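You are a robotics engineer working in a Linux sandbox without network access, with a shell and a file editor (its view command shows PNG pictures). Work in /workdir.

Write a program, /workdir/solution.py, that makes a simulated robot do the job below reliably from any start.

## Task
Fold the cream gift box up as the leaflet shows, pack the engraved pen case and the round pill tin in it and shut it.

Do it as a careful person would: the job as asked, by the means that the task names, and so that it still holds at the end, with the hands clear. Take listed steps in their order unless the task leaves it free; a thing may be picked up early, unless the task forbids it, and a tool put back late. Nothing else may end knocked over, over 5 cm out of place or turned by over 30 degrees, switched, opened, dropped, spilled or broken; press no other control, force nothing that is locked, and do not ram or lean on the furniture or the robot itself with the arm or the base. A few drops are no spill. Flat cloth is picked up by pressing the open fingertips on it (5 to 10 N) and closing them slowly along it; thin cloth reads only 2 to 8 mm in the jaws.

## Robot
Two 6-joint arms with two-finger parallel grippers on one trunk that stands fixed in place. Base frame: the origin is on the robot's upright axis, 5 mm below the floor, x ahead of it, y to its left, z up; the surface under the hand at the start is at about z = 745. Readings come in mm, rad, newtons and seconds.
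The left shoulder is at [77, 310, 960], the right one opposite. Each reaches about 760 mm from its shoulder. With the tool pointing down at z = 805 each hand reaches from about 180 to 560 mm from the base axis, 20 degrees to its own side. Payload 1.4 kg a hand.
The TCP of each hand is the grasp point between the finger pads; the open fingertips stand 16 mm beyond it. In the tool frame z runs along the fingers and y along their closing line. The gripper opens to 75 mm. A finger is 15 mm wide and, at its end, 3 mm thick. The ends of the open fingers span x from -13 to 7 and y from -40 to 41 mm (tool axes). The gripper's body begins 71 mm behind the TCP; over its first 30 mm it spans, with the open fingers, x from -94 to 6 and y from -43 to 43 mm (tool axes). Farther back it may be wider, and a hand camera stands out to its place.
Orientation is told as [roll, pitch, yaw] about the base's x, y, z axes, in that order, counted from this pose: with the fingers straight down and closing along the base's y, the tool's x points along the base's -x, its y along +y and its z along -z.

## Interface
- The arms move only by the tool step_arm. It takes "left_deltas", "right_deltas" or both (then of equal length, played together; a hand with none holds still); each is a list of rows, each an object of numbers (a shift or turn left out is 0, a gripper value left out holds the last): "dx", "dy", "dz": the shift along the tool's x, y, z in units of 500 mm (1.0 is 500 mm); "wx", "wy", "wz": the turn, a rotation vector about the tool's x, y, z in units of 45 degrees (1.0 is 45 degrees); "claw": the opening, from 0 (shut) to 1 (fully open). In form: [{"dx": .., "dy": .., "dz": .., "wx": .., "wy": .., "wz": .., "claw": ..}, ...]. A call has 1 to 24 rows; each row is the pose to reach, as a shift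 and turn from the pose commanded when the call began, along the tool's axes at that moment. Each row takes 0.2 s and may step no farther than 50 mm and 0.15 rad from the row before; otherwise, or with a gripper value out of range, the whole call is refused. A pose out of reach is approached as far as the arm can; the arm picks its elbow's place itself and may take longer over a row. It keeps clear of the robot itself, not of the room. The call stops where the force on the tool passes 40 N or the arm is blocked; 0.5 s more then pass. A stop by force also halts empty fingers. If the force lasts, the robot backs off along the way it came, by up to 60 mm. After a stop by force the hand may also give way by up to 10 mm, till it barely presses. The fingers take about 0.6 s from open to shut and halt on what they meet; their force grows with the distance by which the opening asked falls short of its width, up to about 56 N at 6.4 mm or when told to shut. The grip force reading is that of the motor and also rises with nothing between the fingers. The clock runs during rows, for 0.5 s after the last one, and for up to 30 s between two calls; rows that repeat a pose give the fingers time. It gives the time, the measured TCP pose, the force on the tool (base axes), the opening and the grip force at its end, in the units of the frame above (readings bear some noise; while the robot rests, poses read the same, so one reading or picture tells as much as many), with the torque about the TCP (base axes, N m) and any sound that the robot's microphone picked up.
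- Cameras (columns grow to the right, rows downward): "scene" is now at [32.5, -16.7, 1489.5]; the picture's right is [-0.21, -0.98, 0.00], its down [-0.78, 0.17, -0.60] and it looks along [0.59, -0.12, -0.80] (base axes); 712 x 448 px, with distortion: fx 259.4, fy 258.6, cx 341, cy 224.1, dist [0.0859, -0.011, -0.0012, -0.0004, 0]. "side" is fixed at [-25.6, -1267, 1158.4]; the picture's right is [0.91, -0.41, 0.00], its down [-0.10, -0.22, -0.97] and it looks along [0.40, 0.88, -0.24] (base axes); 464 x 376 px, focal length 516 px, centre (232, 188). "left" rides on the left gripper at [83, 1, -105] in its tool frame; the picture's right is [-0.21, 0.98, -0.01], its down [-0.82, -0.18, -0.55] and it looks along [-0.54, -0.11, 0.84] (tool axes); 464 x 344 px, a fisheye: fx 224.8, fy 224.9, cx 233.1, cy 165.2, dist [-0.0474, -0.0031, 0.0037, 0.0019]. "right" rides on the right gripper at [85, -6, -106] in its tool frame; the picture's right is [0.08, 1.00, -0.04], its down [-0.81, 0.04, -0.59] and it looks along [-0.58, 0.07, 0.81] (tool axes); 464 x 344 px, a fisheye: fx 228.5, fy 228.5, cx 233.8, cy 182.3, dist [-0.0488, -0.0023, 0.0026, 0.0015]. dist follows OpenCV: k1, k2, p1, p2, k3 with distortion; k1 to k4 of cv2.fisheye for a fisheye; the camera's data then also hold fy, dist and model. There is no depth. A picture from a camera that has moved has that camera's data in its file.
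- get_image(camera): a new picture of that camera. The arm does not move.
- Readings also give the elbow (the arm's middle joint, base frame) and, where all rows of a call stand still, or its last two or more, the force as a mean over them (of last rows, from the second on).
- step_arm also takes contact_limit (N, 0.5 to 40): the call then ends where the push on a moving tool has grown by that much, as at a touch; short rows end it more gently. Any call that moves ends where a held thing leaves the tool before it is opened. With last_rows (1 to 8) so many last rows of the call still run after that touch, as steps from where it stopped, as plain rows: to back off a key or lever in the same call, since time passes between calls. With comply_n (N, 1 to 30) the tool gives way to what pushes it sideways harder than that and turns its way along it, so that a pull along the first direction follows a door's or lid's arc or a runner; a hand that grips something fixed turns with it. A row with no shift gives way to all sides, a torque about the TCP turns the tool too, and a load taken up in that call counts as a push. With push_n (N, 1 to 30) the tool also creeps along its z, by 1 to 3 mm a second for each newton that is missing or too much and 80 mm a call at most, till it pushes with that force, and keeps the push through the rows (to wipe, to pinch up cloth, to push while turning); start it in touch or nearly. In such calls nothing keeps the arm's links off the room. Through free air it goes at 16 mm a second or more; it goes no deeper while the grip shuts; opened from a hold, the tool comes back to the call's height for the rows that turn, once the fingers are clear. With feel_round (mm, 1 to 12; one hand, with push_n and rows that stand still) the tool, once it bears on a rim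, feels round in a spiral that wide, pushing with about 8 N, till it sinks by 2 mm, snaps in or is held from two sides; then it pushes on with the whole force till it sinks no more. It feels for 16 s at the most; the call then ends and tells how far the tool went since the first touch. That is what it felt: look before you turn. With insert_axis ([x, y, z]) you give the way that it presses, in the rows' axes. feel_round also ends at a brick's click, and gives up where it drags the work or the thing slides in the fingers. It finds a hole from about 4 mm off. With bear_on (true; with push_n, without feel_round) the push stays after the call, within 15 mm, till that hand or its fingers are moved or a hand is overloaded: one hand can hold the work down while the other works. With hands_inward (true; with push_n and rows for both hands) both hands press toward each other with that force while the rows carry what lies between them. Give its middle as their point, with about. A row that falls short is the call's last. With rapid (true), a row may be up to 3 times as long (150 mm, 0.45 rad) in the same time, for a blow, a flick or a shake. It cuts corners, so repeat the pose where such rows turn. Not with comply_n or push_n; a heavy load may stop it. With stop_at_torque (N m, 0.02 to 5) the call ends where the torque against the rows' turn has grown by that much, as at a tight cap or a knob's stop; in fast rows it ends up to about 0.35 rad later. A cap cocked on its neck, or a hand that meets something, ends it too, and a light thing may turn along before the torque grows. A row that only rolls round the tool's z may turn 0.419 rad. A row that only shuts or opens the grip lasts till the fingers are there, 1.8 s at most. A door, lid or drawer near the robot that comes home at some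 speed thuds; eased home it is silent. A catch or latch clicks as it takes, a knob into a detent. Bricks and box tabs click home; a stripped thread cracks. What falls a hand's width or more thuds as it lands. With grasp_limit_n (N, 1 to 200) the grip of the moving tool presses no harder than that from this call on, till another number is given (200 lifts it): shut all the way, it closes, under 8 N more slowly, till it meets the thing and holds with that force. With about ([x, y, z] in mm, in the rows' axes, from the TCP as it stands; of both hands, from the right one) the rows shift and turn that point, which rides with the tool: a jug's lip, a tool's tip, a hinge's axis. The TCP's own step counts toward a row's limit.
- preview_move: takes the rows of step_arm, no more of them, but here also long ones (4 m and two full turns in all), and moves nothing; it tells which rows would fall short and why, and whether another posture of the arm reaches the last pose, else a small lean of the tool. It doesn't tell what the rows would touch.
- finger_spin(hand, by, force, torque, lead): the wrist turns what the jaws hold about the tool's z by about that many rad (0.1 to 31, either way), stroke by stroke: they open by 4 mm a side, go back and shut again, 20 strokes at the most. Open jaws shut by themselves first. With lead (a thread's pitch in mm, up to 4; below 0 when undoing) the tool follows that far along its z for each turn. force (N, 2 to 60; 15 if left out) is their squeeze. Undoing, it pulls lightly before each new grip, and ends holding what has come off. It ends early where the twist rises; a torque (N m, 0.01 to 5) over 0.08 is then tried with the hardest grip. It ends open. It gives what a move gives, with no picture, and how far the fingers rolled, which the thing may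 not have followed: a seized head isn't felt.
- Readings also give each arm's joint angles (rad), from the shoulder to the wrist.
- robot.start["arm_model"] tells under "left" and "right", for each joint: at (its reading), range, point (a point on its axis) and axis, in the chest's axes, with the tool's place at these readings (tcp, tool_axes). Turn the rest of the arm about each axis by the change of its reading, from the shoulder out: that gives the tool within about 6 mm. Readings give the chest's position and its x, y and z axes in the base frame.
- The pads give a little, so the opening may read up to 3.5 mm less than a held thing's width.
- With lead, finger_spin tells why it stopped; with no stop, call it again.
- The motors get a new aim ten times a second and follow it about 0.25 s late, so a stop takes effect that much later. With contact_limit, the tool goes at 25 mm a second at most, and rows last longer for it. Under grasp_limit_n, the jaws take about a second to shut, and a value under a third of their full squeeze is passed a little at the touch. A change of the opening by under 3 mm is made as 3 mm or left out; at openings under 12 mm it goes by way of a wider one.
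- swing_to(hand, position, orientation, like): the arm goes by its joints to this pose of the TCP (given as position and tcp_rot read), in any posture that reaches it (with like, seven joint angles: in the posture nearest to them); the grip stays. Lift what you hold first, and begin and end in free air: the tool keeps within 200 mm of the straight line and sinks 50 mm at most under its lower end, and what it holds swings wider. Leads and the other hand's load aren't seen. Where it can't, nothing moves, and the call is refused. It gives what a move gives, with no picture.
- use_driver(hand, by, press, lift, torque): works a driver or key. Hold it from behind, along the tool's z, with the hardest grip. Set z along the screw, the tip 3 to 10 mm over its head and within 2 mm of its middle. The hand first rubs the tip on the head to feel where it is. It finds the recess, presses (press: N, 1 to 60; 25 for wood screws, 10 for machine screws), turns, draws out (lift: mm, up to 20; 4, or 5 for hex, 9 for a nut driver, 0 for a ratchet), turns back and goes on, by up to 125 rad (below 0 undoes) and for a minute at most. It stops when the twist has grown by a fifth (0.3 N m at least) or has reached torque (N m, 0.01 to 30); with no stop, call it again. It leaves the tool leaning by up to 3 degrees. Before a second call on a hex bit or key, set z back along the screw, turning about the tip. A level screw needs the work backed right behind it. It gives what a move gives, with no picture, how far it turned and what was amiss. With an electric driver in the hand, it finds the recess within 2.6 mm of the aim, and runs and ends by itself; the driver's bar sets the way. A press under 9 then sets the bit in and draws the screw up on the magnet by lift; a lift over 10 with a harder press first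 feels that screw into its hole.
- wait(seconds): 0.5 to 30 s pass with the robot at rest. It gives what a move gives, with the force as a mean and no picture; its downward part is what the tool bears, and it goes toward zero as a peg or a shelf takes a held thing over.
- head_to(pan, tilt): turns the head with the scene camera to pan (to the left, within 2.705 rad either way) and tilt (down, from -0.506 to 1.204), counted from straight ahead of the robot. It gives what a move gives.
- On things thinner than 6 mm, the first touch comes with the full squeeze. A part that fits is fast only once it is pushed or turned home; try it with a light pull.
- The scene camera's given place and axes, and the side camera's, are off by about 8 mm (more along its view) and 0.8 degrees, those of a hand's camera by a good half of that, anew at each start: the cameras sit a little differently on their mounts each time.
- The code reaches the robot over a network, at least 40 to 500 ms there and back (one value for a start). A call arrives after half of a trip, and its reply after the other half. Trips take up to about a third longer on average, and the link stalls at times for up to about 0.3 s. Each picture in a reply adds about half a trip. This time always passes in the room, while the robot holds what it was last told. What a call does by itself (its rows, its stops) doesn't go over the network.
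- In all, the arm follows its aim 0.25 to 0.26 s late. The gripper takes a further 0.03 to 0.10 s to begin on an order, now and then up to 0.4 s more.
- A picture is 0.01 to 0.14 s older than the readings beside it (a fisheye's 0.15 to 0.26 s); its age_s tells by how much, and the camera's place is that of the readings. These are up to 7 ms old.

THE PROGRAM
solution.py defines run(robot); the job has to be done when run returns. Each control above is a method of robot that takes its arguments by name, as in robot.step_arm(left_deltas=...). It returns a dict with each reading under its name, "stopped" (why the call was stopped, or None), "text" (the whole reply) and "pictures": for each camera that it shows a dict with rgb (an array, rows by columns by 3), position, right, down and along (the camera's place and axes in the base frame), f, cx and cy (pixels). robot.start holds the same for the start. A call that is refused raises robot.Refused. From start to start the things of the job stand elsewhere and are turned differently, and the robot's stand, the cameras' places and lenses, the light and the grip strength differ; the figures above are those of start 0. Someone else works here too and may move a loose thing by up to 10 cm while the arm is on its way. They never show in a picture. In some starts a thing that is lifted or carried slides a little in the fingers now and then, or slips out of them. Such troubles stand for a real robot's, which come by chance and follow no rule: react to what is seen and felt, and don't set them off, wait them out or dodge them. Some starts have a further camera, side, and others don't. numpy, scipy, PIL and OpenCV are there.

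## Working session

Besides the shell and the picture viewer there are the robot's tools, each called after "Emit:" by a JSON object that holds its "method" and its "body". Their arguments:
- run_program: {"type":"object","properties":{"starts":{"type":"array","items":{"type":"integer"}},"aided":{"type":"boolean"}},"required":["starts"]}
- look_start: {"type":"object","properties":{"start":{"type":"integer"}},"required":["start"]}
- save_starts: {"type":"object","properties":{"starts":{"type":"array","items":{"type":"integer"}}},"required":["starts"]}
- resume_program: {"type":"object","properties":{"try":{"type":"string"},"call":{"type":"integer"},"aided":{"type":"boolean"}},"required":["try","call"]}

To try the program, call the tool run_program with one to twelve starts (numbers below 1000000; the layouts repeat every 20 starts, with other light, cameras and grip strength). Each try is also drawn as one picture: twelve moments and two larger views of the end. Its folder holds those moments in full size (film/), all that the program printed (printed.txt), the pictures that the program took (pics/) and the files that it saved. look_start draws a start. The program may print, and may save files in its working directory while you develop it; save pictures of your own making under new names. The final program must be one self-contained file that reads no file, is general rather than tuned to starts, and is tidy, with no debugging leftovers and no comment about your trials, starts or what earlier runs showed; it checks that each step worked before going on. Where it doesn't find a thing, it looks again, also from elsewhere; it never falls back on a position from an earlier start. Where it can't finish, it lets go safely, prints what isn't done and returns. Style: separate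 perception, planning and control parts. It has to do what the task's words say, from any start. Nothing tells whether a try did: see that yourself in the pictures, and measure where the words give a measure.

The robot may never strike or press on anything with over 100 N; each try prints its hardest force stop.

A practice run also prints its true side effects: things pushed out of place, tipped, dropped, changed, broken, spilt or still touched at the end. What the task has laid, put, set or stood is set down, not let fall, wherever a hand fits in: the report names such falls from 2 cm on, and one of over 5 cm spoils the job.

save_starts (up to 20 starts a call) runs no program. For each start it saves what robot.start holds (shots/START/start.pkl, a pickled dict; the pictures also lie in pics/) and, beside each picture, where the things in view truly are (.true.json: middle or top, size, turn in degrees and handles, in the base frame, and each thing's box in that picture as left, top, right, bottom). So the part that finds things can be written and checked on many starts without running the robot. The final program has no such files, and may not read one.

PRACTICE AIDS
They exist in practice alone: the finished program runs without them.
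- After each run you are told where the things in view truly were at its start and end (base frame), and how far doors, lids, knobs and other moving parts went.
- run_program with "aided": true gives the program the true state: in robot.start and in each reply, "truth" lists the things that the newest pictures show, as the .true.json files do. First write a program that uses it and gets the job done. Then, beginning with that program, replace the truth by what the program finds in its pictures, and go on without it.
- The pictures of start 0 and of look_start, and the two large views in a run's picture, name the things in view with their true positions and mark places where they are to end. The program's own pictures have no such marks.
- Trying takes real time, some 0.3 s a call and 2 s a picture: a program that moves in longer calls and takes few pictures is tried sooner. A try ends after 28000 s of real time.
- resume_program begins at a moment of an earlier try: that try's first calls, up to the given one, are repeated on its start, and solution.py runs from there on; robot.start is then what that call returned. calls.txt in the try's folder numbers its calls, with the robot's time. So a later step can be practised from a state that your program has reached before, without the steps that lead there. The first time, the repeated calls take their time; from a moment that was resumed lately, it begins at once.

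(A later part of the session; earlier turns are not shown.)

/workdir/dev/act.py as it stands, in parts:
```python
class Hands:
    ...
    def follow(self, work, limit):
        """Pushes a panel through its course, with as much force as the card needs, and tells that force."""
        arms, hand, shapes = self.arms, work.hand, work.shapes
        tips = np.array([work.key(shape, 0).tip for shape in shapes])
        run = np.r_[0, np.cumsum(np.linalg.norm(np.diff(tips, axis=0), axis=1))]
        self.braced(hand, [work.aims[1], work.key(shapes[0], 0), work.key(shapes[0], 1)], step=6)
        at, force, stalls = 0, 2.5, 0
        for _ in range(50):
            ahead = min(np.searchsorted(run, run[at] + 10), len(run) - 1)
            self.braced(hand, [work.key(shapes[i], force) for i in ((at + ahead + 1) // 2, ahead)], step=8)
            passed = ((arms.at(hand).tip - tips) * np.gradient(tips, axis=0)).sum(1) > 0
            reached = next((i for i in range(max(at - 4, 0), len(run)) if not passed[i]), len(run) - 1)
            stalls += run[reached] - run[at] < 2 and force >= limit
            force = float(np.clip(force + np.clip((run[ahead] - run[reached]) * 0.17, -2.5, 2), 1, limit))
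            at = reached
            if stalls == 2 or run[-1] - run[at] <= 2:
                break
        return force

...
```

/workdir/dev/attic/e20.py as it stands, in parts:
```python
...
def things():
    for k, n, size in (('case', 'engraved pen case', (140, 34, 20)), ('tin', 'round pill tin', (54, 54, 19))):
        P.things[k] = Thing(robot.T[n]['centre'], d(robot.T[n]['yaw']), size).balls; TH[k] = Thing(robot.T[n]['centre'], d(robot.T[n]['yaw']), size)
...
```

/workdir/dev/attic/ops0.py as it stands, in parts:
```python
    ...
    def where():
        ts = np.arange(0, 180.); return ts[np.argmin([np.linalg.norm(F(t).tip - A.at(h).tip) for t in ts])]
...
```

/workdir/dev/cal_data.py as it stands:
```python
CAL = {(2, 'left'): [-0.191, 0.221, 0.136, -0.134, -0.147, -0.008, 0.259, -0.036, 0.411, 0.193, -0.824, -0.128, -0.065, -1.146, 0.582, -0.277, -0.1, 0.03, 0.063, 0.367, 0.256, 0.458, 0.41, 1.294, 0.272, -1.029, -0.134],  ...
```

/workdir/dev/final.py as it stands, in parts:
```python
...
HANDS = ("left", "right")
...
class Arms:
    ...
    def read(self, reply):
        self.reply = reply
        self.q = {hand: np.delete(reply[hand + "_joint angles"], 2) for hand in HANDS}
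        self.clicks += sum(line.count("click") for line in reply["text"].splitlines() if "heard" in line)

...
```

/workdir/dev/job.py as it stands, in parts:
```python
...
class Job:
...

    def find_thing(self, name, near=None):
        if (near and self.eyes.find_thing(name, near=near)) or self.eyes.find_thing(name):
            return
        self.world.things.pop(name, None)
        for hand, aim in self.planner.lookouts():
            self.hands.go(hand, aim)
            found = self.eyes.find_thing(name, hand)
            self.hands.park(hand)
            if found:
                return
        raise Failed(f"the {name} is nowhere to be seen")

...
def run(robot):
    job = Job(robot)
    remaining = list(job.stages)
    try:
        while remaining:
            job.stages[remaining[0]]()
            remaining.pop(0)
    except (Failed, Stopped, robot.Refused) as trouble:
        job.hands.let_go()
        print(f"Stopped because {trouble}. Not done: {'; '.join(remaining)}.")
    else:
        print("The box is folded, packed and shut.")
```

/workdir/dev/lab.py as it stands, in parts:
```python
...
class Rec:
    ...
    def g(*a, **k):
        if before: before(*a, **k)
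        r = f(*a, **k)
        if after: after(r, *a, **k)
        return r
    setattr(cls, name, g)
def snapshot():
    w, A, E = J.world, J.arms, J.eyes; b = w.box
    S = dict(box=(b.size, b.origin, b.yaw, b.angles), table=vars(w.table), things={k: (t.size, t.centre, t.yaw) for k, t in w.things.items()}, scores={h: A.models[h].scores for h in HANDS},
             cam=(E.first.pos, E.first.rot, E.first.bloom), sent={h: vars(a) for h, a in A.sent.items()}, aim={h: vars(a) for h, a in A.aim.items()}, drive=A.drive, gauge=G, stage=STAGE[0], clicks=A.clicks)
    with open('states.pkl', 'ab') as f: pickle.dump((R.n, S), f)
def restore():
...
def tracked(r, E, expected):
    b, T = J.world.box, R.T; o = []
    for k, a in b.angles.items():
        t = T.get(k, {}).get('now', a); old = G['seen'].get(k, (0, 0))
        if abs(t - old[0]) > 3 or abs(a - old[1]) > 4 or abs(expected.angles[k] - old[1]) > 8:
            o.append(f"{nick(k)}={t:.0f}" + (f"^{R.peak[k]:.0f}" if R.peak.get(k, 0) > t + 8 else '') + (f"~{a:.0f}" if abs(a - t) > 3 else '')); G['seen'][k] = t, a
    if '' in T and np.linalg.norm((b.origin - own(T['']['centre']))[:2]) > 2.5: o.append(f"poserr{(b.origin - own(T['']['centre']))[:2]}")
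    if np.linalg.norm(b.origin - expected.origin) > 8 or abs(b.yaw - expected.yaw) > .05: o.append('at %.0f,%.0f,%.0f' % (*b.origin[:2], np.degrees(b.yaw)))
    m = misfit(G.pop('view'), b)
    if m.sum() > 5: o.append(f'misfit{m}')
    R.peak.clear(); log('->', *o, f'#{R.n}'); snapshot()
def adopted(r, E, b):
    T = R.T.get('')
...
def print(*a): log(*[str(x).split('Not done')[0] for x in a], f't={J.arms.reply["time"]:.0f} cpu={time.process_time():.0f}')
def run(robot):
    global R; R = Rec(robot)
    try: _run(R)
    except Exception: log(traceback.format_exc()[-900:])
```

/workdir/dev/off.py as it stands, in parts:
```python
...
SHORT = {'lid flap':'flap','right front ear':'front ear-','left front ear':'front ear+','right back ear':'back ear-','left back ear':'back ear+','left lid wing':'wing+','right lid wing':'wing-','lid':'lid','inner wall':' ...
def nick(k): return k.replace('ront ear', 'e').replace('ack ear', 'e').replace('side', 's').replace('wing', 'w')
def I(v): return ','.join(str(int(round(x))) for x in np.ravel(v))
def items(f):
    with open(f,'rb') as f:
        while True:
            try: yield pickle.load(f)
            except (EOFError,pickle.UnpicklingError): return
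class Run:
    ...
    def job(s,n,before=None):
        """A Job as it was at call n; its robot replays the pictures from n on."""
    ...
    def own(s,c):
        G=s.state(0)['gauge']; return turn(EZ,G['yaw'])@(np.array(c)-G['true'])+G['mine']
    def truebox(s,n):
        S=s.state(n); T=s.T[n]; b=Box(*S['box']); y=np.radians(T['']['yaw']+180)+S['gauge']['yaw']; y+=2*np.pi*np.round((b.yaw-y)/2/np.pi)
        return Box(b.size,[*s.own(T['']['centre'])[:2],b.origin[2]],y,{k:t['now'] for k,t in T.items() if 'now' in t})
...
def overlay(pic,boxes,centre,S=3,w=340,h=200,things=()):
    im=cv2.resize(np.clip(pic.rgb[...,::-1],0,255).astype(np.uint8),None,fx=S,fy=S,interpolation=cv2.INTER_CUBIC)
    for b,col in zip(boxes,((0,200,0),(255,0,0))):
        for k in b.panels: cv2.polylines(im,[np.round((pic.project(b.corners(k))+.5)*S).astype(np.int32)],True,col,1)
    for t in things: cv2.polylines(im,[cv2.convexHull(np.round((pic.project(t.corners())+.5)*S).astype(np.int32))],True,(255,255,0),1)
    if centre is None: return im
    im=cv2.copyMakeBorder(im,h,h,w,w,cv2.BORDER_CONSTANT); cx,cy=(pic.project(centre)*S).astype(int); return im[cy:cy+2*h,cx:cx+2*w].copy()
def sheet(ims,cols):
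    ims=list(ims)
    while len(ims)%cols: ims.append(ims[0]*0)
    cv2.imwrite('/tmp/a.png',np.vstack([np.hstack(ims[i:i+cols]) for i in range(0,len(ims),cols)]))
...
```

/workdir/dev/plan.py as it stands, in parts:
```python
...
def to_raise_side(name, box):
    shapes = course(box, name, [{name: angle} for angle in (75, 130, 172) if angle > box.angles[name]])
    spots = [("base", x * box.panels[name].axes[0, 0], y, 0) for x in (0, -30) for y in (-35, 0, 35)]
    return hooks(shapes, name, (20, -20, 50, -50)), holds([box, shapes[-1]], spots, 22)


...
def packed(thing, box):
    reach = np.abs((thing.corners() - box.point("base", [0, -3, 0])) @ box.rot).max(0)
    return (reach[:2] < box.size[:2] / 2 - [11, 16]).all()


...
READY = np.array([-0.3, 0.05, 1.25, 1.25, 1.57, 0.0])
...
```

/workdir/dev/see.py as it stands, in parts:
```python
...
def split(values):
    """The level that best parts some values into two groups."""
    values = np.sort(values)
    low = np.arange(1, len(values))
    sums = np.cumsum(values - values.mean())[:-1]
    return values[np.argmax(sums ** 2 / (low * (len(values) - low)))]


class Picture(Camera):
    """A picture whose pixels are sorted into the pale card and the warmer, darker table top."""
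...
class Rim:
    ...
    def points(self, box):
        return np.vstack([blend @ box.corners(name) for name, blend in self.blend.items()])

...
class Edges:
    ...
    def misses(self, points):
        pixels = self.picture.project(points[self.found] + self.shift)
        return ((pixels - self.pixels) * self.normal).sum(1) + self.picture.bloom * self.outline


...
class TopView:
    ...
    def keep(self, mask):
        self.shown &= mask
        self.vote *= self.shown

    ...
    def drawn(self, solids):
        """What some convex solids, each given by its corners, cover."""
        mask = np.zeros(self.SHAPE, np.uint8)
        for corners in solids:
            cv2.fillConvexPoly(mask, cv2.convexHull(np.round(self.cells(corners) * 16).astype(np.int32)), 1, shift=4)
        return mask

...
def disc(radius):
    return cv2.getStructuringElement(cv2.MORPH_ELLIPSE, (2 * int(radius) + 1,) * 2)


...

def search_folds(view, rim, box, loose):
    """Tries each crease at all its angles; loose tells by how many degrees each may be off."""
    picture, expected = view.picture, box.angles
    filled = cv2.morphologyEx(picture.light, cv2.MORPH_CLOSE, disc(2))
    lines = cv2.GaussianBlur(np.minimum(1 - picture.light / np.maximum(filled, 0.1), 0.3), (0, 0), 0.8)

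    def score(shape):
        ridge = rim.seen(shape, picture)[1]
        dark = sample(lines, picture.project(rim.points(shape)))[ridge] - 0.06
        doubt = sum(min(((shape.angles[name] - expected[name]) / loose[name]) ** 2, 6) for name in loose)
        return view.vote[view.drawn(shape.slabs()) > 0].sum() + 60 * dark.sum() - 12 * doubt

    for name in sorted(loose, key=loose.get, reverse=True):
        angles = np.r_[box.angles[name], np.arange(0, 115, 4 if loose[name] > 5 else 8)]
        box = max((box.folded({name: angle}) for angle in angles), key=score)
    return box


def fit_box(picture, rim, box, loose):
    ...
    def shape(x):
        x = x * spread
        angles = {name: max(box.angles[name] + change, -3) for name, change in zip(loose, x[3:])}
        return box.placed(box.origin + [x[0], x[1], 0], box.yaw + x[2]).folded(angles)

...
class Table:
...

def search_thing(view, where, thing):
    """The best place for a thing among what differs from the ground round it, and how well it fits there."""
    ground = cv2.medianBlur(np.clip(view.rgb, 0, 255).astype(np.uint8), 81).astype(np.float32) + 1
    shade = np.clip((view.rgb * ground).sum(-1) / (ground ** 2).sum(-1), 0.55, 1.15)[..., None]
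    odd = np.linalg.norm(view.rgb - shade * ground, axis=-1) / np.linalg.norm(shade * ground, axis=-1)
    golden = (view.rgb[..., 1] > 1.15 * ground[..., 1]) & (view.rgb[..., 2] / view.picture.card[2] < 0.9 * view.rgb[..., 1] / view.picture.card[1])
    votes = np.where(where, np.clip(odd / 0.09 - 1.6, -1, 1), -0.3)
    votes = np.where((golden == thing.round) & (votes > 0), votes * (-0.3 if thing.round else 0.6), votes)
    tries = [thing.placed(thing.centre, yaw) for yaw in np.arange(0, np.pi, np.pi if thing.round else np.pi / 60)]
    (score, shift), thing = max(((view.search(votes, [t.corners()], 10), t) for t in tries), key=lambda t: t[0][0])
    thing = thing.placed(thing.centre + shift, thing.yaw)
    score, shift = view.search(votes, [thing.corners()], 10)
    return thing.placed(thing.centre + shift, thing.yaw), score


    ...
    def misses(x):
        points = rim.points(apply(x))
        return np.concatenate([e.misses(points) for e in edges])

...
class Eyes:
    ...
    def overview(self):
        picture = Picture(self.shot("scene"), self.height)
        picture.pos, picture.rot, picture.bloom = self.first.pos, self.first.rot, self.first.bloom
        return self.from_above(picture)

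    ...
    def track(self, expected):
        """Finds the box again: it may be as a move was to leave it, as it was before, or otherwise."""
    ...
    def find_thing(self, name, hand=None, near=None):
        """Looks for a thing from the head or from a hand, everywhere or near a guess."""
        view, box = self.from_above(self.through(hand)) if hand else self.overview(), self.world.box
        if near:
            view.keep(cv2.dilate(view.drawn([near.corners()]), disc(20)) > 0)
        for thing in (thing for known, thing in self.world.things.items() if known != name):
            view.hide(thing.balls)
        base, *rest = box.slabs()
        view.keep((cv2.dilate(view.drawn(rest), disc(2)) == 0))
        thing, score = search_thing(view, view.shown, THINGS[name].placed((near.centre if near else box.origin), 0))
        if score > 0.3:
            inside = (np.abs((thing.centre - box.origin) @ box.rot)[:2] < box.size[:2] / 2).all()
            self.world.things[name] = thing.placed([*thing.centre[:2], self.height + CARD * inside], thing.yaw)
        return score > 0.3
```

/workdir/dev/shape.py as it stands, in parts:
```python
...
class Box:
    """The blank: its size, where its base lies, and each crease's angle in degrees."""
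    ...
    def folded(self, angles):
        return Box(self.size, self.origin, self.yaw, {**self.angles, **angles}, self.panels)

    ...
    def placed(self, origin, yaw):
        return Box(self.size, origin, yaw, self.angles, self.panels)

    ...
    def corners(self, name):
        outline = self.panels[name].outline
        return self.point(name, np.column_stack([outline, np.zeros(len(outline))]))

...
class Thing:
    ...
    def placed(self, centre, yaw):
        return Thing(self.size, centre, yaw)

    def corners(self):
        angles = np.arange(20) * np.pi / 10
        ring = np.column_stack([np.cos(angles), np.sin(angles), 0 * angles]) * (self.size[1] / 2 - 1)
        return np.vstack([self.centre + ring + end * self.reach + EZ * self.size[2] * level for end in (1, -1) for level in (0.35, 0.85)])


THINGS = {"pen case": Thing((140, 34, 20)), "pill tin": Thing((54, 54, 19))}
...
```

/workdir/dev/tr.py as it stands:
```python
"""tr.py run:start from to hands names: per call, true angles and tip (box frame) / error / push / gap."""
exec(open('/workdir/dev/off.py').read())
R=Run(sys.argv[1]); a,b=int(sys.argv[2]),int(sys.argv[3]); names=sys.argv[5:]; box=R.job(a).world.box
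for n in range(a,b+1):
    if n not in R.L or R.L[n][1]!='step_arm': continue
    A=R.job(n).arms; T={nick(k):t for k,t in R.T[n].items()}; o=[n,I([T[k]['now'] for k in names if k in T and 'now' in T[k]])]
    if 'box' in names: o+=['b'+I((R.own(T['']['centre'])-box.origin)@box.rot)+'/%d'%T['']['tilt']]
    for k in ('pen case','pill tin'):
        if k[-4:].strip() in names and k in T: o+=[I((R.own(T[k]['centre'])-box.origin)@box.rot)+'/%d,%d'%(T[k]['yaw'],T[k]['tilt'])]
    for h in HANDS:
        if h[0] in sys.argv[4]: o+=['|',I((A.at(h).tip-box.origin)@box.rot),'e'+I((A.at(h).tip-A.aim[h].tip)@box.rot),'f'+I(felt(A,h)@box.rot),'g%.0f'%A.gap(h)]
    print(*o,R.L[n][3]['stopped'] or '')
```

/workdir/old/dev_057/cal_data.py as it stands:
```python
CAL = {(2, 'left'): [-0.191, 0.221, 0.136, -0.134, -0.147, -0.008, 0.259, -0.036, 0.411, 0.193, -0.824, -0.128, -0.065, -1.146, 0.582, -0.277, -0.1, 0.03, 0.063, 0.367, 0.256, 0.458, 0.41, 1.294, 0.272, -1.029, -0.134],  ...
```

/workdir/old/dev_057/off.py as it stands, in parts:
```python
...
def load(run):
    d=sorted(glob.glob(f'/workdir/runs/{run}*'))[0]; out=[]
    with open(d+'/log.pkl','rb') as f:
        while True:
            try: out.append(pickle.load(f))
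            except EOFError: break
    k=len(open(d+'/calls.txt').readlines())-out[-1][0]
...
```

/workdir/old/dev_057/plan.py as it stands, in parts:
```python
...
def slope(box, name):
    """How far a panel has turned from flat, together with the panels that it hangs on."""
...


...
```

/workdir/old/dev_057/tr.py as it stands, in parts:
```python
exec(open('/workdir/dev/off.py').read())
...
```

View /tmp/a.png

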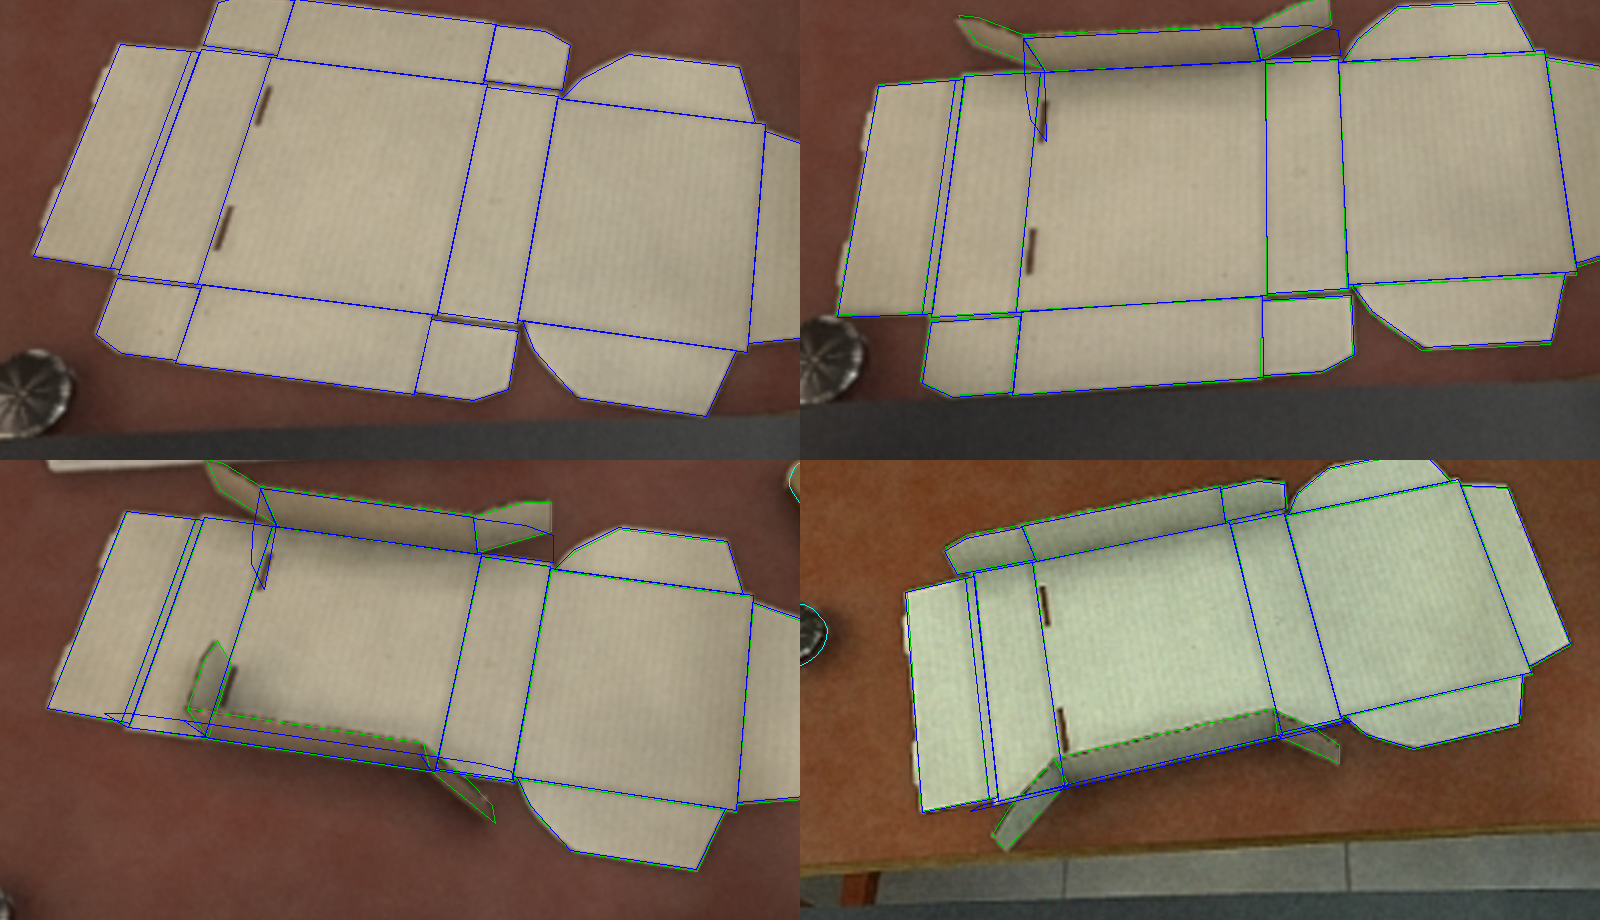

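```bash
cd /workdir/dev && cat > ed.py <<'E'
def sub(f,*pairs):
    s=open('/workdir/dev/'+f).read()
    for a,b in zip(pairs[::2],pairs[1::2]):
        assert s.count(a)==1,(f,s.count(a),a); s=s.replace(a,b)
    open('/workdir/dev/'+f,'w').write(s)
E
python - <<'E'
from ed import sub
sub('plan.py','(75, 130, 172)','(75, 130, 147)')
sub('act.py','''            at = reached
            if stalls == 2''','''            at = reached
            if run[-1] - run[at] < 12:
                limit = min(limit, force + 2)
            if stalls == 2''')
sub('see.py','''    for name in sorted(loose, key=loose.get, reverse=True):
        angles = np.r_[box.angles[name], np.arange(0, 115, 4 if loose[name] > 5 else 8)]''','''    for name in sorted(loose, key=loose.get, reverse=True) * 2:
        angles = np.r_[box.angles[name], np.arange(least(name), 115, 4 if loose[name] > 5 else 8)]''',
'max(box.angles[name] + change, -3)','max(box.angles[name] + change, least(name) - 3)',
'''def search_folds(''','''def least(name):
    """The smallest angle that a crease can have: only the ears are free to bend backward."""
    return -48 if "ear" in name else 0


def search_folds(''')
sub('lab.py',"def snapshot():","def snapshot(e=None):","clicks=A.clicks)\n    with","clicks=A.clicks, expected=e and (e.size, e.origin, e.yaw, e.angles))\n    with","f'#{R.n}'); snapshot()\n","f'#{R.n}'); snapshot(expected)\n")
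E
bash mk lab.py
cat > tt.py <<'E'
"""tt.py runs…: tracks again on the logged pictures, from the true state before; prints the misses."""
exec(open('/workdir/dev/off.py').read())
for r in sys.argv[1:]:
    R=Run(r); ns=sorted(R.S); o=[]; t0=time.time()
    for p,n in zip(ns,ns[1:]):
        J=R.job(n,p); b,t=R.truebox(p),R.truebox(n); b=b.folded({k:0 for k,a in b.angles.items() if abs(a)<2}); J.world.box=b
        if R.S[n].get('expected'):
            e=Box(*R.S[n]['expected']); was=R.S[p]['box'][3]; e=b.placed(e.origin,e.yaw).folded({k:a for k,a in e.angles.items() if a!=was[k]})
        else: e=b.placed(t.origin,t.yaw).folded({k:(14 if a<30 else 82 if 'side' in k else 90) for k,a in t.angles.items() if a>b.angles[k]+8})
        J.eyes.track(e); g=J.world.box
        bad=[f'{nick(k)}={a:.0f}~{g.angles[k]:.0f}' for k,a in t.angles.items() if abs(a-g.angles[k])>(6 if k not in('top','inner') else 25)]+[f'slope{t.slope("inner"):.0f}~{g.slope("inner"):.0f}']*int(abs(t.slope('inner')-g.slope('inner'))>8)+['p'+I((g.origin-t.origin)[:2])]*int(np.linalg.norm(g.origin-t.origin)>3)
        if bad: o.append(f'#{n} '+' '.join(bad))
    print(r,len(ns),f'{(time.time()-t0)/len(ns):.1f}s',*o,sep=' | ')
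E
python tt.py 058:2 058:5 058:7 058:17
cat > /tmp/v.py <<'E'
exec(open('/workdir/dev/off.py').read())
R=Run('058:7'); J=R.job(102); v=J.eyes.overview()
im=v.rgb.copy(); im[~v.shown]*=.4
cv2.imwrite('/tmp/a.png',im[::-1,::-1,::-1])
E
python /tmp/v.py
```

```text
058:2 | 19 | 0.4s
058:5 | 8 | 0.6s | #158 s-=96~78 fe-=-45~-33 be-=-45~0
058:7 | 17 | 0.4s | #253 s-=92~79 fe-=-27~0 be-=-33~0
058:17 | 10 | 1.0s | #153 s+=91~67 fe+=-22~0 be+=-28~0 | #192 s+=96~65 fe+=-45~-22 be+=-45~-28 | #245 fe-=-10~0 be-=-7~0[ WARN:0@0.502] global loadsave.cpp:1063 imwrite_ Unsupported depth image for selected encoder is fallbacked to CV_8U.
```

View /tmp/a.png

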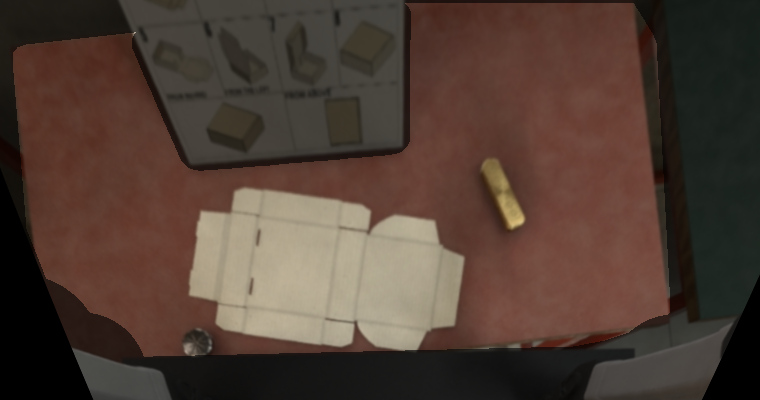

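```bash
cd /workdir/dev && python - <<'E'
import pickle,numpy as np
np.set_printoptions(precision=0,suppress=True)
L=pickle.load(open('layouts2.pkl','rb'))
for n in L: print(n,L[n]['origin'][:2],*[np.array(c[:2]) for c,y in L[n]['things'].values()],end=' | ')
l=pickle.load(open('looks2.pkl','rb')); print(type(l),type(l[0]), l[0].keys() if isinstance(l[0],dict) else [type(x) for x in l[0]])
E
python - <<'E'
exec(open('/workdir/dev/off.py').read())
for r in ('058:2','058:5','058:7','058:17'):
    R=Run(r); print([{k:v for k,v in R.T[100][t].items() if k in('size','tilt','centre')} for t in THINGS])
E
```

```text
0 [425.  37.] [ 437. -503.] [598. 295.] | 1 [377.  -3.] [ 360. -444.] [403. 318.] | 2 [381. 112.] [ 459. -290.] [393. 386.] | 3 [450. -80.] [ 426. -457.] [548. 293.] | 4 [389. -77.] [ 273. -472.] [594. 244.] | 5 [483. 115.] [ 570. -352.] [433. 456.] | 6 [422. -38.] [ 460. -385.] [635. 330.] | 7 [360. 168.] [ 490. -247.] [209. 352.] | 8 [479. 101.] [ 406. -266.] [687. 258.] | 9 [342. 102.] [ 246. -369.] [495. 483.] | 10 [330.  62.] [ 503. -383.] [405. 443.] | 11 [435.  -7.] [ 516. -359.] [591. 289.] | 12 [352.  49.] [ 470. -336.] [461. 439.] | 13 [387.  42.] [ 414. -369.] [481. 361.] | 14 [332. -74.] [ 255. -479.] [364. 266.] | 15 [444. -12.] [ 352. -460.] [488. 357.] | 16 [332.  33.] [ 336. -359.] [483. 320.] | 17 [424. 104.] [ 435. -277.] [569. 345.] | 18 [354. 124.] [ 241. -335.] [372. 451.] | 19 [307. -66.] [ 408. -514.] [299. 316.] | <class 'list'> <class 'tuple'> [<class 'str'>, <class 'int'>, <class 'dict'>, <class 'dict'>, <class 'dict'>]
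[{'centre': [459.0, -290.0, 749.0], 'size': [140.0, 34.0, 20.0], 'tilt': 0}, {'centre': [393.0, 386.0, 748.0], 'size': [52.0, 52.0, 19.0], 'tilt': 0}]
[{'centre': [570.0, -352.0, 753.0], 'size': [140.0, 34.0, 20.0], 'tilt': 0}, {'centre': [433.0, 456.0, 753.0], 'size': [50.0, 50.0, 20.0], 'tilt': 0}]
[{'centre': [490.0, -247.0, 759.0], 'size': [140.0, 34.0, 20.0], 'tilt': 0}, {'centre': [209.0, 352.0, 759.0], 'size': [57.0, 57.0, 20.0], 'tilt': 0}]
[{'centre': [435.0, -277.0, 746.0], 'size': [140.0, 34.0, 20.0], 'tilt': 0}, {'centre': [569.0, 345.0, 746.0], 'size': [57.0, 57.0, 20.0], 'tilt': 0}]
```

```bash
cd /workdir/dev && grep -n "147)" plan.py | cut -c1-80; grep -n "def least" see.py; grep -n "ground" see.py | cut -c1-120; ls ed.py tt.py; python - <<'E'
import pickle
l=pickle.load(open('/workdir/dev/looks2.pkl','rb')); e=l[33]; print(e[0],e[1],list(e[2])[:12],list(e[3])[:20],list(e[4])[:8])
E
```

```text
204:    shapes = course(box, name, [{name: angle} for angle in (75, 130, 147) if
222:def least(name):
178:        ground = eye + (points - eye) * ((self.height - eye[2]) / (points[:, 2] - eye[2]))[:, None]
179:        return ((ground[:, :2] - self.CORNER) / self.STEP)[:, ::-1]
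306:    """The best place for a thing among what differs from the ground round it, and how well it fits there."""
307:    ground = cv2.medianBlur(np.clip(view.rgb, 0, 255).astype(np.uint8), 81).astype(np.float32) + 1
308:    shade = np.clip((view.rgb * ground).sum(-1) / (ground ** 2).sum(-1), 0.55, 1.15)[..., None]
309:    odd = np.linalg.norm(view.rgb - shade * ground, axis=-1) / np.linalg.norm(shade * ground, axis=-1)
310:    golden = (view.rgb[..., 1] > 1.15 * ground[..., 1]) & (view.rgb[..., 2] / view.picture.card[2] < 0.9 * view.rgb[
ed.py
tt.py
055 536 ['position', 'right', 'down', 'along', 'f', 'cx', 'cy', 'fy', 'dist', 'model', 'age_s', 'rgb'] ['', 'engraved pen case', 'inside', 'round pill tin', 'top', 'front', 'inner', 'front ear+', 'front ear-', 'side+', 'side-', 'back', 'back ear+', 'back ear-', 'flap', 'lid', 'wing+', 'wing-', 'leaflet'] ['left', 'right']
```

```bash
cd /workdir/dev && python - <<'E'
from ed import sub
sub('see.py','''def search_thing(view, where, thing):
    """The best place for a thing among what differs from the ground round it, and how well it fits there."""
    ground = cv2.medianBlur(np.clip(view.rgb, 0, 255).astype(np.uint8), 81).astype(np.float32) + 1
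''','''def usual_colour(view, where):
    """The colour that prevails round each place, among the given places."""
    filled = np.where(where[..., None], view.rgb, np.median(view.rgb[where], 0) if where.any() else 0)
    return cv2.medianBlur(np.clip(filled, 0, 255).astype(np.uint8), 81).astype(np.float32) + 1


def search_thing(view, floor, thing):
    """The best place for a thing on the table or the box's floor, and how well it fits there."""
    ground = np.where(floor[..., None], usual_colour(view, view.shown & floor), usual_colour(view, view.shown & ~floor))
''','np.where(where, np.clip(odd','np.where(view.shown, np.clip(odd',
'search_thing(view, view.shown, THINGS','search_thing(view, view.drawn([base]) > 0, THINGS',
'''        view.keep((cv2.dilate(view.drawn(rest), disc(2)) == 0))''','''        view.keep((cv2.dilate(view.drawn(rest), disc(2)) == 0) & (view.points[..., 0] < 790))''')
E
bash mk lab.py
cat > tth.py <<'E'
"""tth.py runs…: finds the things again in logged scene pictures; prints score and error."""
exec(open('/workdir/dev/off.py').read())
_s=search_thing
def search_thing(*a):
    global SC; r=_s(*a); SC=r[1]; return r
def test(J,T,own,hand=None):
    o=[]
    for k in THINGS:
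        J.world.things={}; ok=J.eyes.find_thing(k,hand); t=J.world.things.get(k)
        o.append(f'{SC*100:.0f}:'+(I((t.centre-own(T[k]['centre']))[:2]) if ok else 'NO'))
    return ' '.join(o)
if __name__=='__main__':
  for r in sys.argv[1:]:
    R=Run(r); o=[]
    for n in sorted(R.S)[::4]:
        J=R.job(n); J.world.box=R.truebox(n); o.append(test(J,R.T[n],R.own))
    print(r,*o,sep=' | ')
E
python tth.py 058:2 058:5 058:7 058:17
cat > /tmp/t2.py <<'E'
__name__='x'
exec(open('/workdir/dev/tth.py').read())
R=Run('058:2'); l=pickle.load(open('/workdir/dev/looks2.pkl','rb')); ims=[]
for i in (33,34,40,41):
    _,n,pic,T,q=l[i]; J=R.job(103); T={SHORT.get(k,k):t for k,t in T.items()}; R.T[103]=T; J.world.box=R.truebox(103); J.eyes.shot=lambda c:pic
    for h in HANDS: J.arms.q[h]=np.array(q[h])[:6] if len(q[h])==6 else np.delete(q[h],2)
    print(i,test(J,T,R.own),[I(T[k]['centre']) for k in THINGS]); J.world.things={}; [J.eyes.find_thing(k) for k in THINGS]; print([packed(t,J.world.box) for t in J.world.things.values()])
    ims.append(overlay(J.eyes.overview().picture,[J.world.box],J.world.box.origin,3,220,180,J.world.things.values()))
sheet(ims,4)
E
python /tmp/t2.py
```

```text
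058:2 | 84:9,-2 83:-3,2 | 84:8,-2 84:-2,2 | 84:9,-2 83:-3,2 | 84:8,-2 84:-4,2 | 84:8,-2 84:-2,2
058:5 | 85:8,-2 73:-2,1 | 85:7,-2 72:-3,1
058:7 | 73:4,-1 54:-1,2 | 72:4,0 52:-2,1 | 73:3,-2 54:0,3 | 73:4,0 53:0,1 | 73:4,-1 54:-1,2
058:17 | 74:3,-5 58:-177,-627 | 76:2,-7 58:-176,-627 | 76:3,-6 58:-177,-626
33 45:81,-264 83:29,-25 ['364,7,752', '393,386,748']
[np.False_, np.False_]
34 44:81,-266 52:390,-426 ['364,7,752', '361,69,751']
[np.False_, np.False_]
40 46:348,-356 83:30,-25 ['366,7,752', '393,386,748']
[np.False_, np.False_]
41 46:348,-356 53:390,-428 ['366,7,752', '362,71,751']
[np.False_, np.False_]
```

View /tmp/a.png

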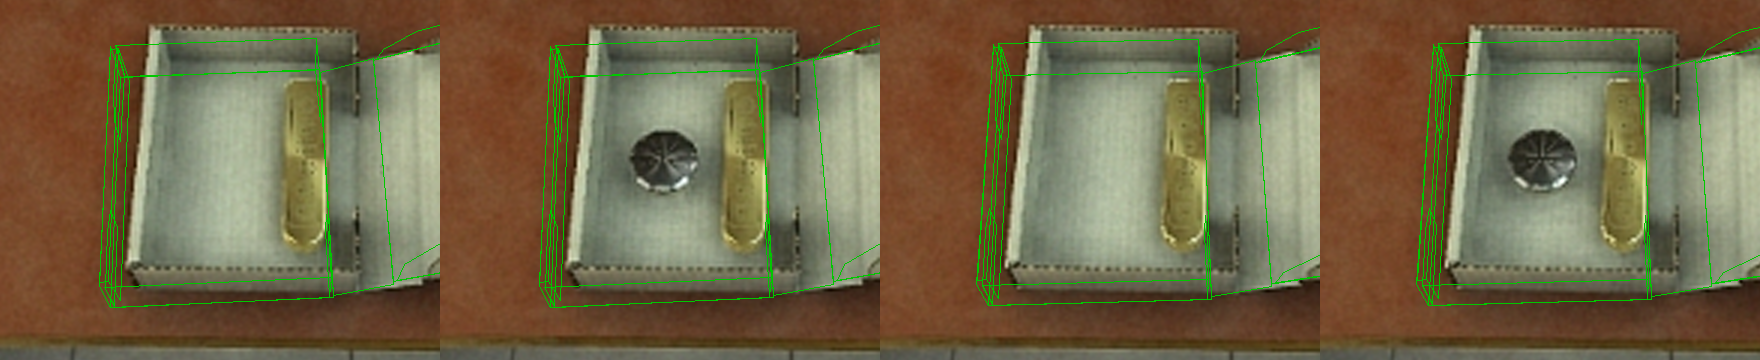

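```bash
cd /workdir/dev && cat > /tmp/t3.py <<'E'
exec(open('/workdir/dev/off.py').read())
ims=[]
for r in ('058:2','058:5','058:7','058:17'):
    R=Run(r); n=min(R.S); J=R.job(n); v=J.eyes.overview(); o=[]
    for k in THINGS:
        T=R.T[n][k]; t=THINGS[k].placed([*R.own(T['centre'])[:2],J.eyes.height],np.radians(T['yaw'])); m=cv2.erode(v.drawn([t.corners()]),disc(3))>0; c=v.rgb[m]/v.picture.card
        o+=[k[-4:],'g/r',I(100*np.percentile(c[:,1]/c[:,0],(5,50,95))),'b/g',I(100*np.percentile(c[:,2]/c[:,1],(5,50,95))),'L',I(100*np.percentile(c[:,1],(5,50,95)))]
        ims.append(overlay(v.picture,[],t.centre,4,110,130))
    c=v.picture.table/v.picture.card; print(r,*o,'table',I([100*c[1]/c[0],100*c[2]/c[1],100*c[1]]))
sheet(ims,8)
E
python /tmp/t3.py
```

```text
058:2 case g/r 88,93,100 b/g 66,72,80 L 69,90,116  tin g/r 81,91,96 b/g 87,99,108 L 21,33,76 table 59,74,37
058:5 case g/r 84,93,100 b/g 76,82,92 L 50,84,99  tin g/r 74,86,94 b/g 90,99,105 L 15,23,51 table 59,89,34
058:7 case g/r 82,91,93 b/g 66,72,75 L 48,74,100  tin g/r 90,94,99 b/g 96,101,106 L 19,30,61 table 67,96,39
058:17 case g/r 82,94,97 b/g 76,87,110 L 57,109,121  tin g/r 79,86,94 b/g 92,99,110 L 15,21,42 table 73,81,34
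```

View /tmp/a.png

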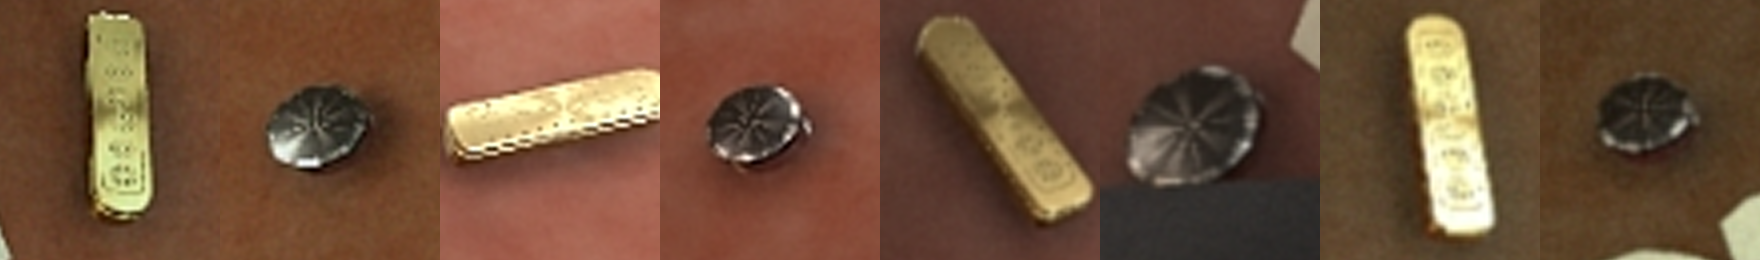

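```bash
cd /workdir/dev && python - <<'E'
from ed import sub
import re
s=open('see.py').read(); line=[l for l in s.split('\n') if l.startswith('    golden =')][0]
sub('see.py',line,'    bright = view.rgb[..., 1] > 0.5 * view.picture.card[1]',
'np.where((golden == thing.round) & (votes > 0), votes * (-0.3 if thing.round else 0.6), votes)','np.where((bright == thing.round) & (votes > 0), votes * 0.4, votes)')
sub('job.py','''    def find_thing(self, name, near=None):
        if (near and''','''    def find_thing(self, name, near=None):
        near = near or self.world.things.get(name)
        if (near and''')
E
bash mk lab.py; python tth.py 058:2 058:5 058:7 058:17
cat > /tmp/t2.py <<'E'
__name__='x'
exec(open('/workdir/dev/tth.py').read())
R=Run('058:2'); l=pickle.load(open('/workdir/dev/looks2.pkl','rb')); ims=[]
for i in (33,34,40,41):
    _,n,pic,T,q=l[i]; J=R.job(103); T={SHORT.get(k,k):t for k,t in T.items()}; R.T[103]=T; J.world.box=R.truebox(103); J.eyes.shot=lambda c:pic; J.eyes.first=Picture(pic,745)
    for h in HANDS: J.arms.q[h]=READY
    o=J.world.box.origin; J.world.things={}; J.eyes.track(J.world.box); d=J.world.box.origin-o
    print(i,test(J,T,lambda c:R.own(c)+d),end=' '); J.world.things={}; [J.eyes.find_thing(k) for k in THINGS]; print([bool(packed(t,J.world.box)) for t in J.world.things.values()])
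E
python /tmp/t2.py
```

```text
058:2 | 84:9,-2 76:-3,2 | 84:8,-2 76:-2,2 | 84:9,-2 76:-3,2 | 84:8,-2 77:-2,2 | 84:8,-2 77:-2,2
058:5 | 87:8,-2 72:-2,1 | 87:7,-2 71:-3,1
058:7 | 73:4,-1 49:-1,0 | 72:4,0 47:-2,1 | 73:3,-2 48:-2,-1 | 73:4,0 48:0,1 | 73:4,-1 49:-1,0
058:17 | 86:1,-7 50:1,-3 | 85:2,-7 49:2,-3 | 86:1,-6 52:3,-2
33 64:3,0 72:-5,3 [True, False]
34 53:3,0 39:388,-716 [True, True]
40 64:2,0 73:-6,1 [True, False]
41 52:2,0 40:386,-718 [True, True]
```

```bash
cd /workdir/dev && python tr.py 058:7 124 127 lr box | cut -c1-150; python tr.py 058:7 133 136 lr box | cut -c1-150; python - <<'E'
exec(open('/workdir/dev/off.py').read())
R=Run('058:7')
for n in range(121,138): print(n,R.L[n][1][:4],len(R.L[n][2].get('left_deltas',[])),len(R.L[n][2].get('right_deltas',[])),I(R.T[n]['']['centre']),R.T[n]['']['yaw'],end=' | ')
E
```

```text
124  b0,0,1/0 | 4,64,62 e0,-2,0 f0,0,-1 g0 | 0,-230,61 e-2,-1,-1 f0,0,1 g0 
125  b-19,-14,0/0 | -39,36,3 e29,3,-59 f-7,-3,-7 g0 | 0,-236,2 e-1,16,-59 f-1,-3,-4 g0 
126  b-28,-19,1/0 | -66,34,61 e1,0,0 f0,0,0 g0 | 1,-253,62 e0,-1,0 f0,1,-1 g0 
127  b-28,-19,1/0 | 5,243,364 e0,-2,1 f0,0,0 g0 | 1,-253,62 e0,-1,0 f0,1,-1 g0 
133  b0,0,1/0 | -1,67,60 e-1,0,-1 f0,0,0 g0 | -3,-226,59 e-3,3,-2 f0,-2,3 g0 
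134  b1,0,1/0 | -6,56,3 e11,-11,-59 f-4,0,-6 g0 | 17,-219,2 e-39,0,-59 f9,6,-14 g0 
135  b3,2,1/0 | -17,69,61 e0,1,0 f0,0,-1 g0 | 52,-214,62 e-3,4,1 f1,0,-1 g0 
136  b3,2,1/0 | 62,259,366 e0,0,3 f0,0,-1 g0 | 52,-214,62 e-3,4,1 f1,0,-1 g0 
121 step 0 24 359,168,751 171.0 | 122 step 0 1 359,168,751 171.0 | 123 get_ 0 0 359,168,751 171.0 | 124 step 18 0 359,168,751 171.0 | 125 step 24 24 338,157,750 175.0 | 126 step 17 17 328,154,751 177.0 | 127 step 20 0 328,154,751 177.0 | 128 step 0 24 328,154,751 177.0 | 129 get_ 0 0 328,154,751 177.0 | 130 step 0 24 328,154,751 177.0 | 131 step 0 1 328,154,751 177.0 | 132 get_ 0 0 328,154,751 177.0 | 133 step 18 0 328,154,751 177.0 | 134 step 24 24 329,154,751 180.0 | 135 step 17 17 331,156,751 -178.0 | 136 step 19 0 331,156,751 -178.0 | 137 step 0 22 331,156,751 -178.0 | 
```

```bash
cd /workdir/dev && grep -ln "drag" attic/*.py | head; grep -h -A14 "def drag" attic/*.py | head -40 | cut -c1-200; bash simall 2>&1 | grep -v "^   " | sed 's/The box is folded, packed and shut.//; s/\[crease_top>none\] *//g; s/crease_top=. *//' | cut -c1-330
```

```text
attic/e10.py
attic/e14.py
attic/e16.py
def drags(box, goal):
    for hand, v, spin, lean in product(HANDS, (-20, 10), (0, 45, -45, 90, -90), (0, 15, -15)):
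        local = tilt(EZ, spin) @ tilt(EY, lean) @ TOOL_DOWN
        pull = 1.8 * unit(goal.point('base', [0, v, 0]) - box.point('base', [0, v, 0]))
        keys = [(Aim(s.point('base', [0, v, CARD / 2]), s.rot @ local, 75, pull * (k > 0) - 7 * EZ), s) for k in np.linspace(0, 1, 4) for s in [box.toward(goal, k)]]
        up = lambda a: Aim(a.tip + 70 * EZ, a.rot, 75)
        yield Stroke(hand, [(up(keys[0][0]), box)] + keys + [(up(keys[-1][0]), goal)], flat_panels([box]), abs(lean) / 5)
def flap_pinches(b):
    for top in (130, 118, 106, 95):
        c = [b] + [b.folded({'back': k, 'lid': 0, 'flap': f}) for k, f in ((30, 70), (10, top), (10 + 0.45 * top, 0.58 * top), (35, 0.58 * top))]
        yield from pinches('flap', edge_grips(b, 'flap', 22, (0, 30, -30)), c, 22, cost=(130 - top) / 2)
--
def drags(box, goal):
    for hand, v, spin, lean in product(HANDS, (-20, 10), (0, 45, -45, 90, -90), (0, 15, -15)):
        local = tilt(EZ, spin) @ tilt(EY, lean) @ TOOL_DOWN
        pull = 1.8 * unit(goal.point('base', [0, v, 0]) - box.point('base', [0, v, 0]))
        keys = [(Aim(s.point('base', [0, v, CARD / 2]), s.rot @ local, 75, pull * (k > 0) - 7 * EZ), s) for k in np.linspace(0, 1, 4) for s in [box.toward(goal, k)]]
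        up = lambda a: Aim(a.tip + 70 * EZ, a.rot, 75)
        yield Stroke(hand, [(up(keys[0][0]), box)] + keys + [(up(keys[-1][0]), goal)], flat_panels([box]), abs(lean) / 5)
def flap_pinches(b):
    for top in (130, 118, 106, 95):
        c = [b] + [b.folded({'back': k, 'lid': 0, 'flap': f}) for k, f in ((30, 70), (10, top), (10 + 0.45 * top, 0.58 * top), (35, 0.58 * top))]
        yield from pinches('flap', edge_grips(b, 'flap', 22, (0, 30, -30)), c, 22, cost=(130 - top) / 2)
def closers(box):
    axes = flat_axes(box, 'lid'); L = box.panels['lid'].length
    for hand, sign, cant in product(HANDS, (1, -1), (0, 15, -15, 30, -30)):
        def key(shape, r, lean, press=0.0, shove=0.0, off=0.0, sign=sign, cant=cant):
0: [lift:s+>371,81,-8] [turn:be->381,38,5] [lift:w->389,63,12] [fold:w+>403,90,-14] [fold:w->408,64,4] OK shut 511 calls 1368 s, cpu 13 
1: [lift:s+>341,35,17] [turn:fe->389,52,0] [turn:be+>368,33,-0] [lift:w->415,61,-4] OK shut 497 calls 1351 s, cpu 10 
2: [turn:fe->395,92,7] [turn:be+>326,88,3] [turn:be->363,89,3] OK shut 493 calls 1316 s, cpu 10 
3: [lift:s+>358,76,7] <pen case>375,-530> [turn:fe->375,60,0] [lift:w->396,64,2] OK shut 495 calls 1331 s, cpu 10 
4: [lift:s->drag401,-11,-1] <pen case>305,-530> [lift:s+>372,71,-7] [turn:be->382,41,5] [lift:w+>375,60,0] [lift:w->415,46,-3] [fold:w+>412,73,-14] [fold:w->397,71,6] Stopped because the pen case is out of reach. shut 498 calls 1321 s, cpu 13 
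5: [lift:s+>397,106,-2] [turn:be+>366,28,-0] [turn:be->361,15,4] [crease_top>386,15,-17] [lift:w->402,96,13] [fold:w+>378,92,-9] [fold:w->439,106,-1] OK shut 527 calls 1409 s, cpu 13 
6: [lift:s+>377,79,-6] [lift:w->392,63,1] OK shut 480 calls 1281 s, cpu 10 
7: [rais:s+>drag323,52,-25] [lift:s->378,65,-23] [turn:fe+>364,94,-10] [turn:be->380,133,-3] [lift:w->394,132,-5] OK shut 508 calls 1370 s, cpu 14 
8: [lift:s+>407,154,1] <pen case>480,-390> [turn:be+>366,28,-0] [lift:w->403,41,15] [fold:w+>390,64,-11] [fold:w->391,57,7] OK shut 512 calls 1373 s, cpu 12 
9: [lift:s->376,111,-13] [turn:be+>348,67,-2] [turn:be->384,183,-6] [lift:w->392,209,-5] [raise_back>333,152,6] [fold:w+>368,-40,-10] [fold:w->367,143,11] Stopped because the pen case is out of reach. shut 495 calls 1317 s, cpu 15 
10: [lift:s->376,33,-16] [turn:be->382,65,-5] [lift:w->379,81,3] [fold:w+>366,76,-10] [fold:w->364,51,11] [shut>372,63,-2] OK shut 524 calls 1398 s, cpu 14 
11: [lift:s+>384,68,-7] [lift:w->389,52,0] OK shut 485 calls 1302 s, cpu 9 
12: [lift:s->376,33,-16] [turn:fe+>356,36,-9] [turn:be->373,103,-2] [lift:w->375,93,3] OK shut 493 calls 1321 s, cpu 10 
13: [lift:s+>377,79,-6] [rais:s+>344,62,8] [turn:fe->375,60,0] OK shut 486 calls 1309 s, cpu 12 
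14: [lift:s->392,-20,-9] <pen case>340,-600> [turn:fe+>374,-9,-7] [turn:be->400,-35,-5] [crease_top>375,60,-0] [lift:w+>335,45,2] [lift:w->403,22,-4] [fold:w+>409,34,-14] [fold:w->397,71,6] OK shut 547 calls 1464 s, cpu 14 
15: [lift:s+>383,93,-4] [turn:be+>368,36,-3] [lift:w->381,66,5] OK shut 491 calls 1326 s, cpu 9 
16: [lift:s->387,45,6] [turn:be+>342,50,1] [turn:be->356,52,10] OK shut 484 calls 1311 s, cpu 10 
17: [turn:fe->377,-3,-176] [crease_top>336,-21,-175] [lift:w+>399,-22,-187] [fold:w+>370,-60,-196] [fold:w->367,-90,-172] OK shut 507 calls 1360 s, cpu 14 
18: [lift:s->396,91,-2] [turn:fe+>376,87,1] [turn:be+>329,92,1] [turn:be->375,84,1] Stopped because the pen case is out of reach. shut 460 calls 1221 s, cpu 9 
19: [rais:s+>drag300,42,11] [lift:s->382,27,-18] [turn:fe+>345,38,-17] [turn:be+>313,37,2] [turn:be->386,80,-15] <pill tin>305,390> [turn:be->449,203,-26] [raise_front>342,111,-11] [lift:w->454,332,-22] [raise_back>333,-3,3] [fold:w+>405,40,-20] [fold:w->351,75,14] [shut>375,60,0] OK shut 581 calls 1603 s, cpu 18 
```

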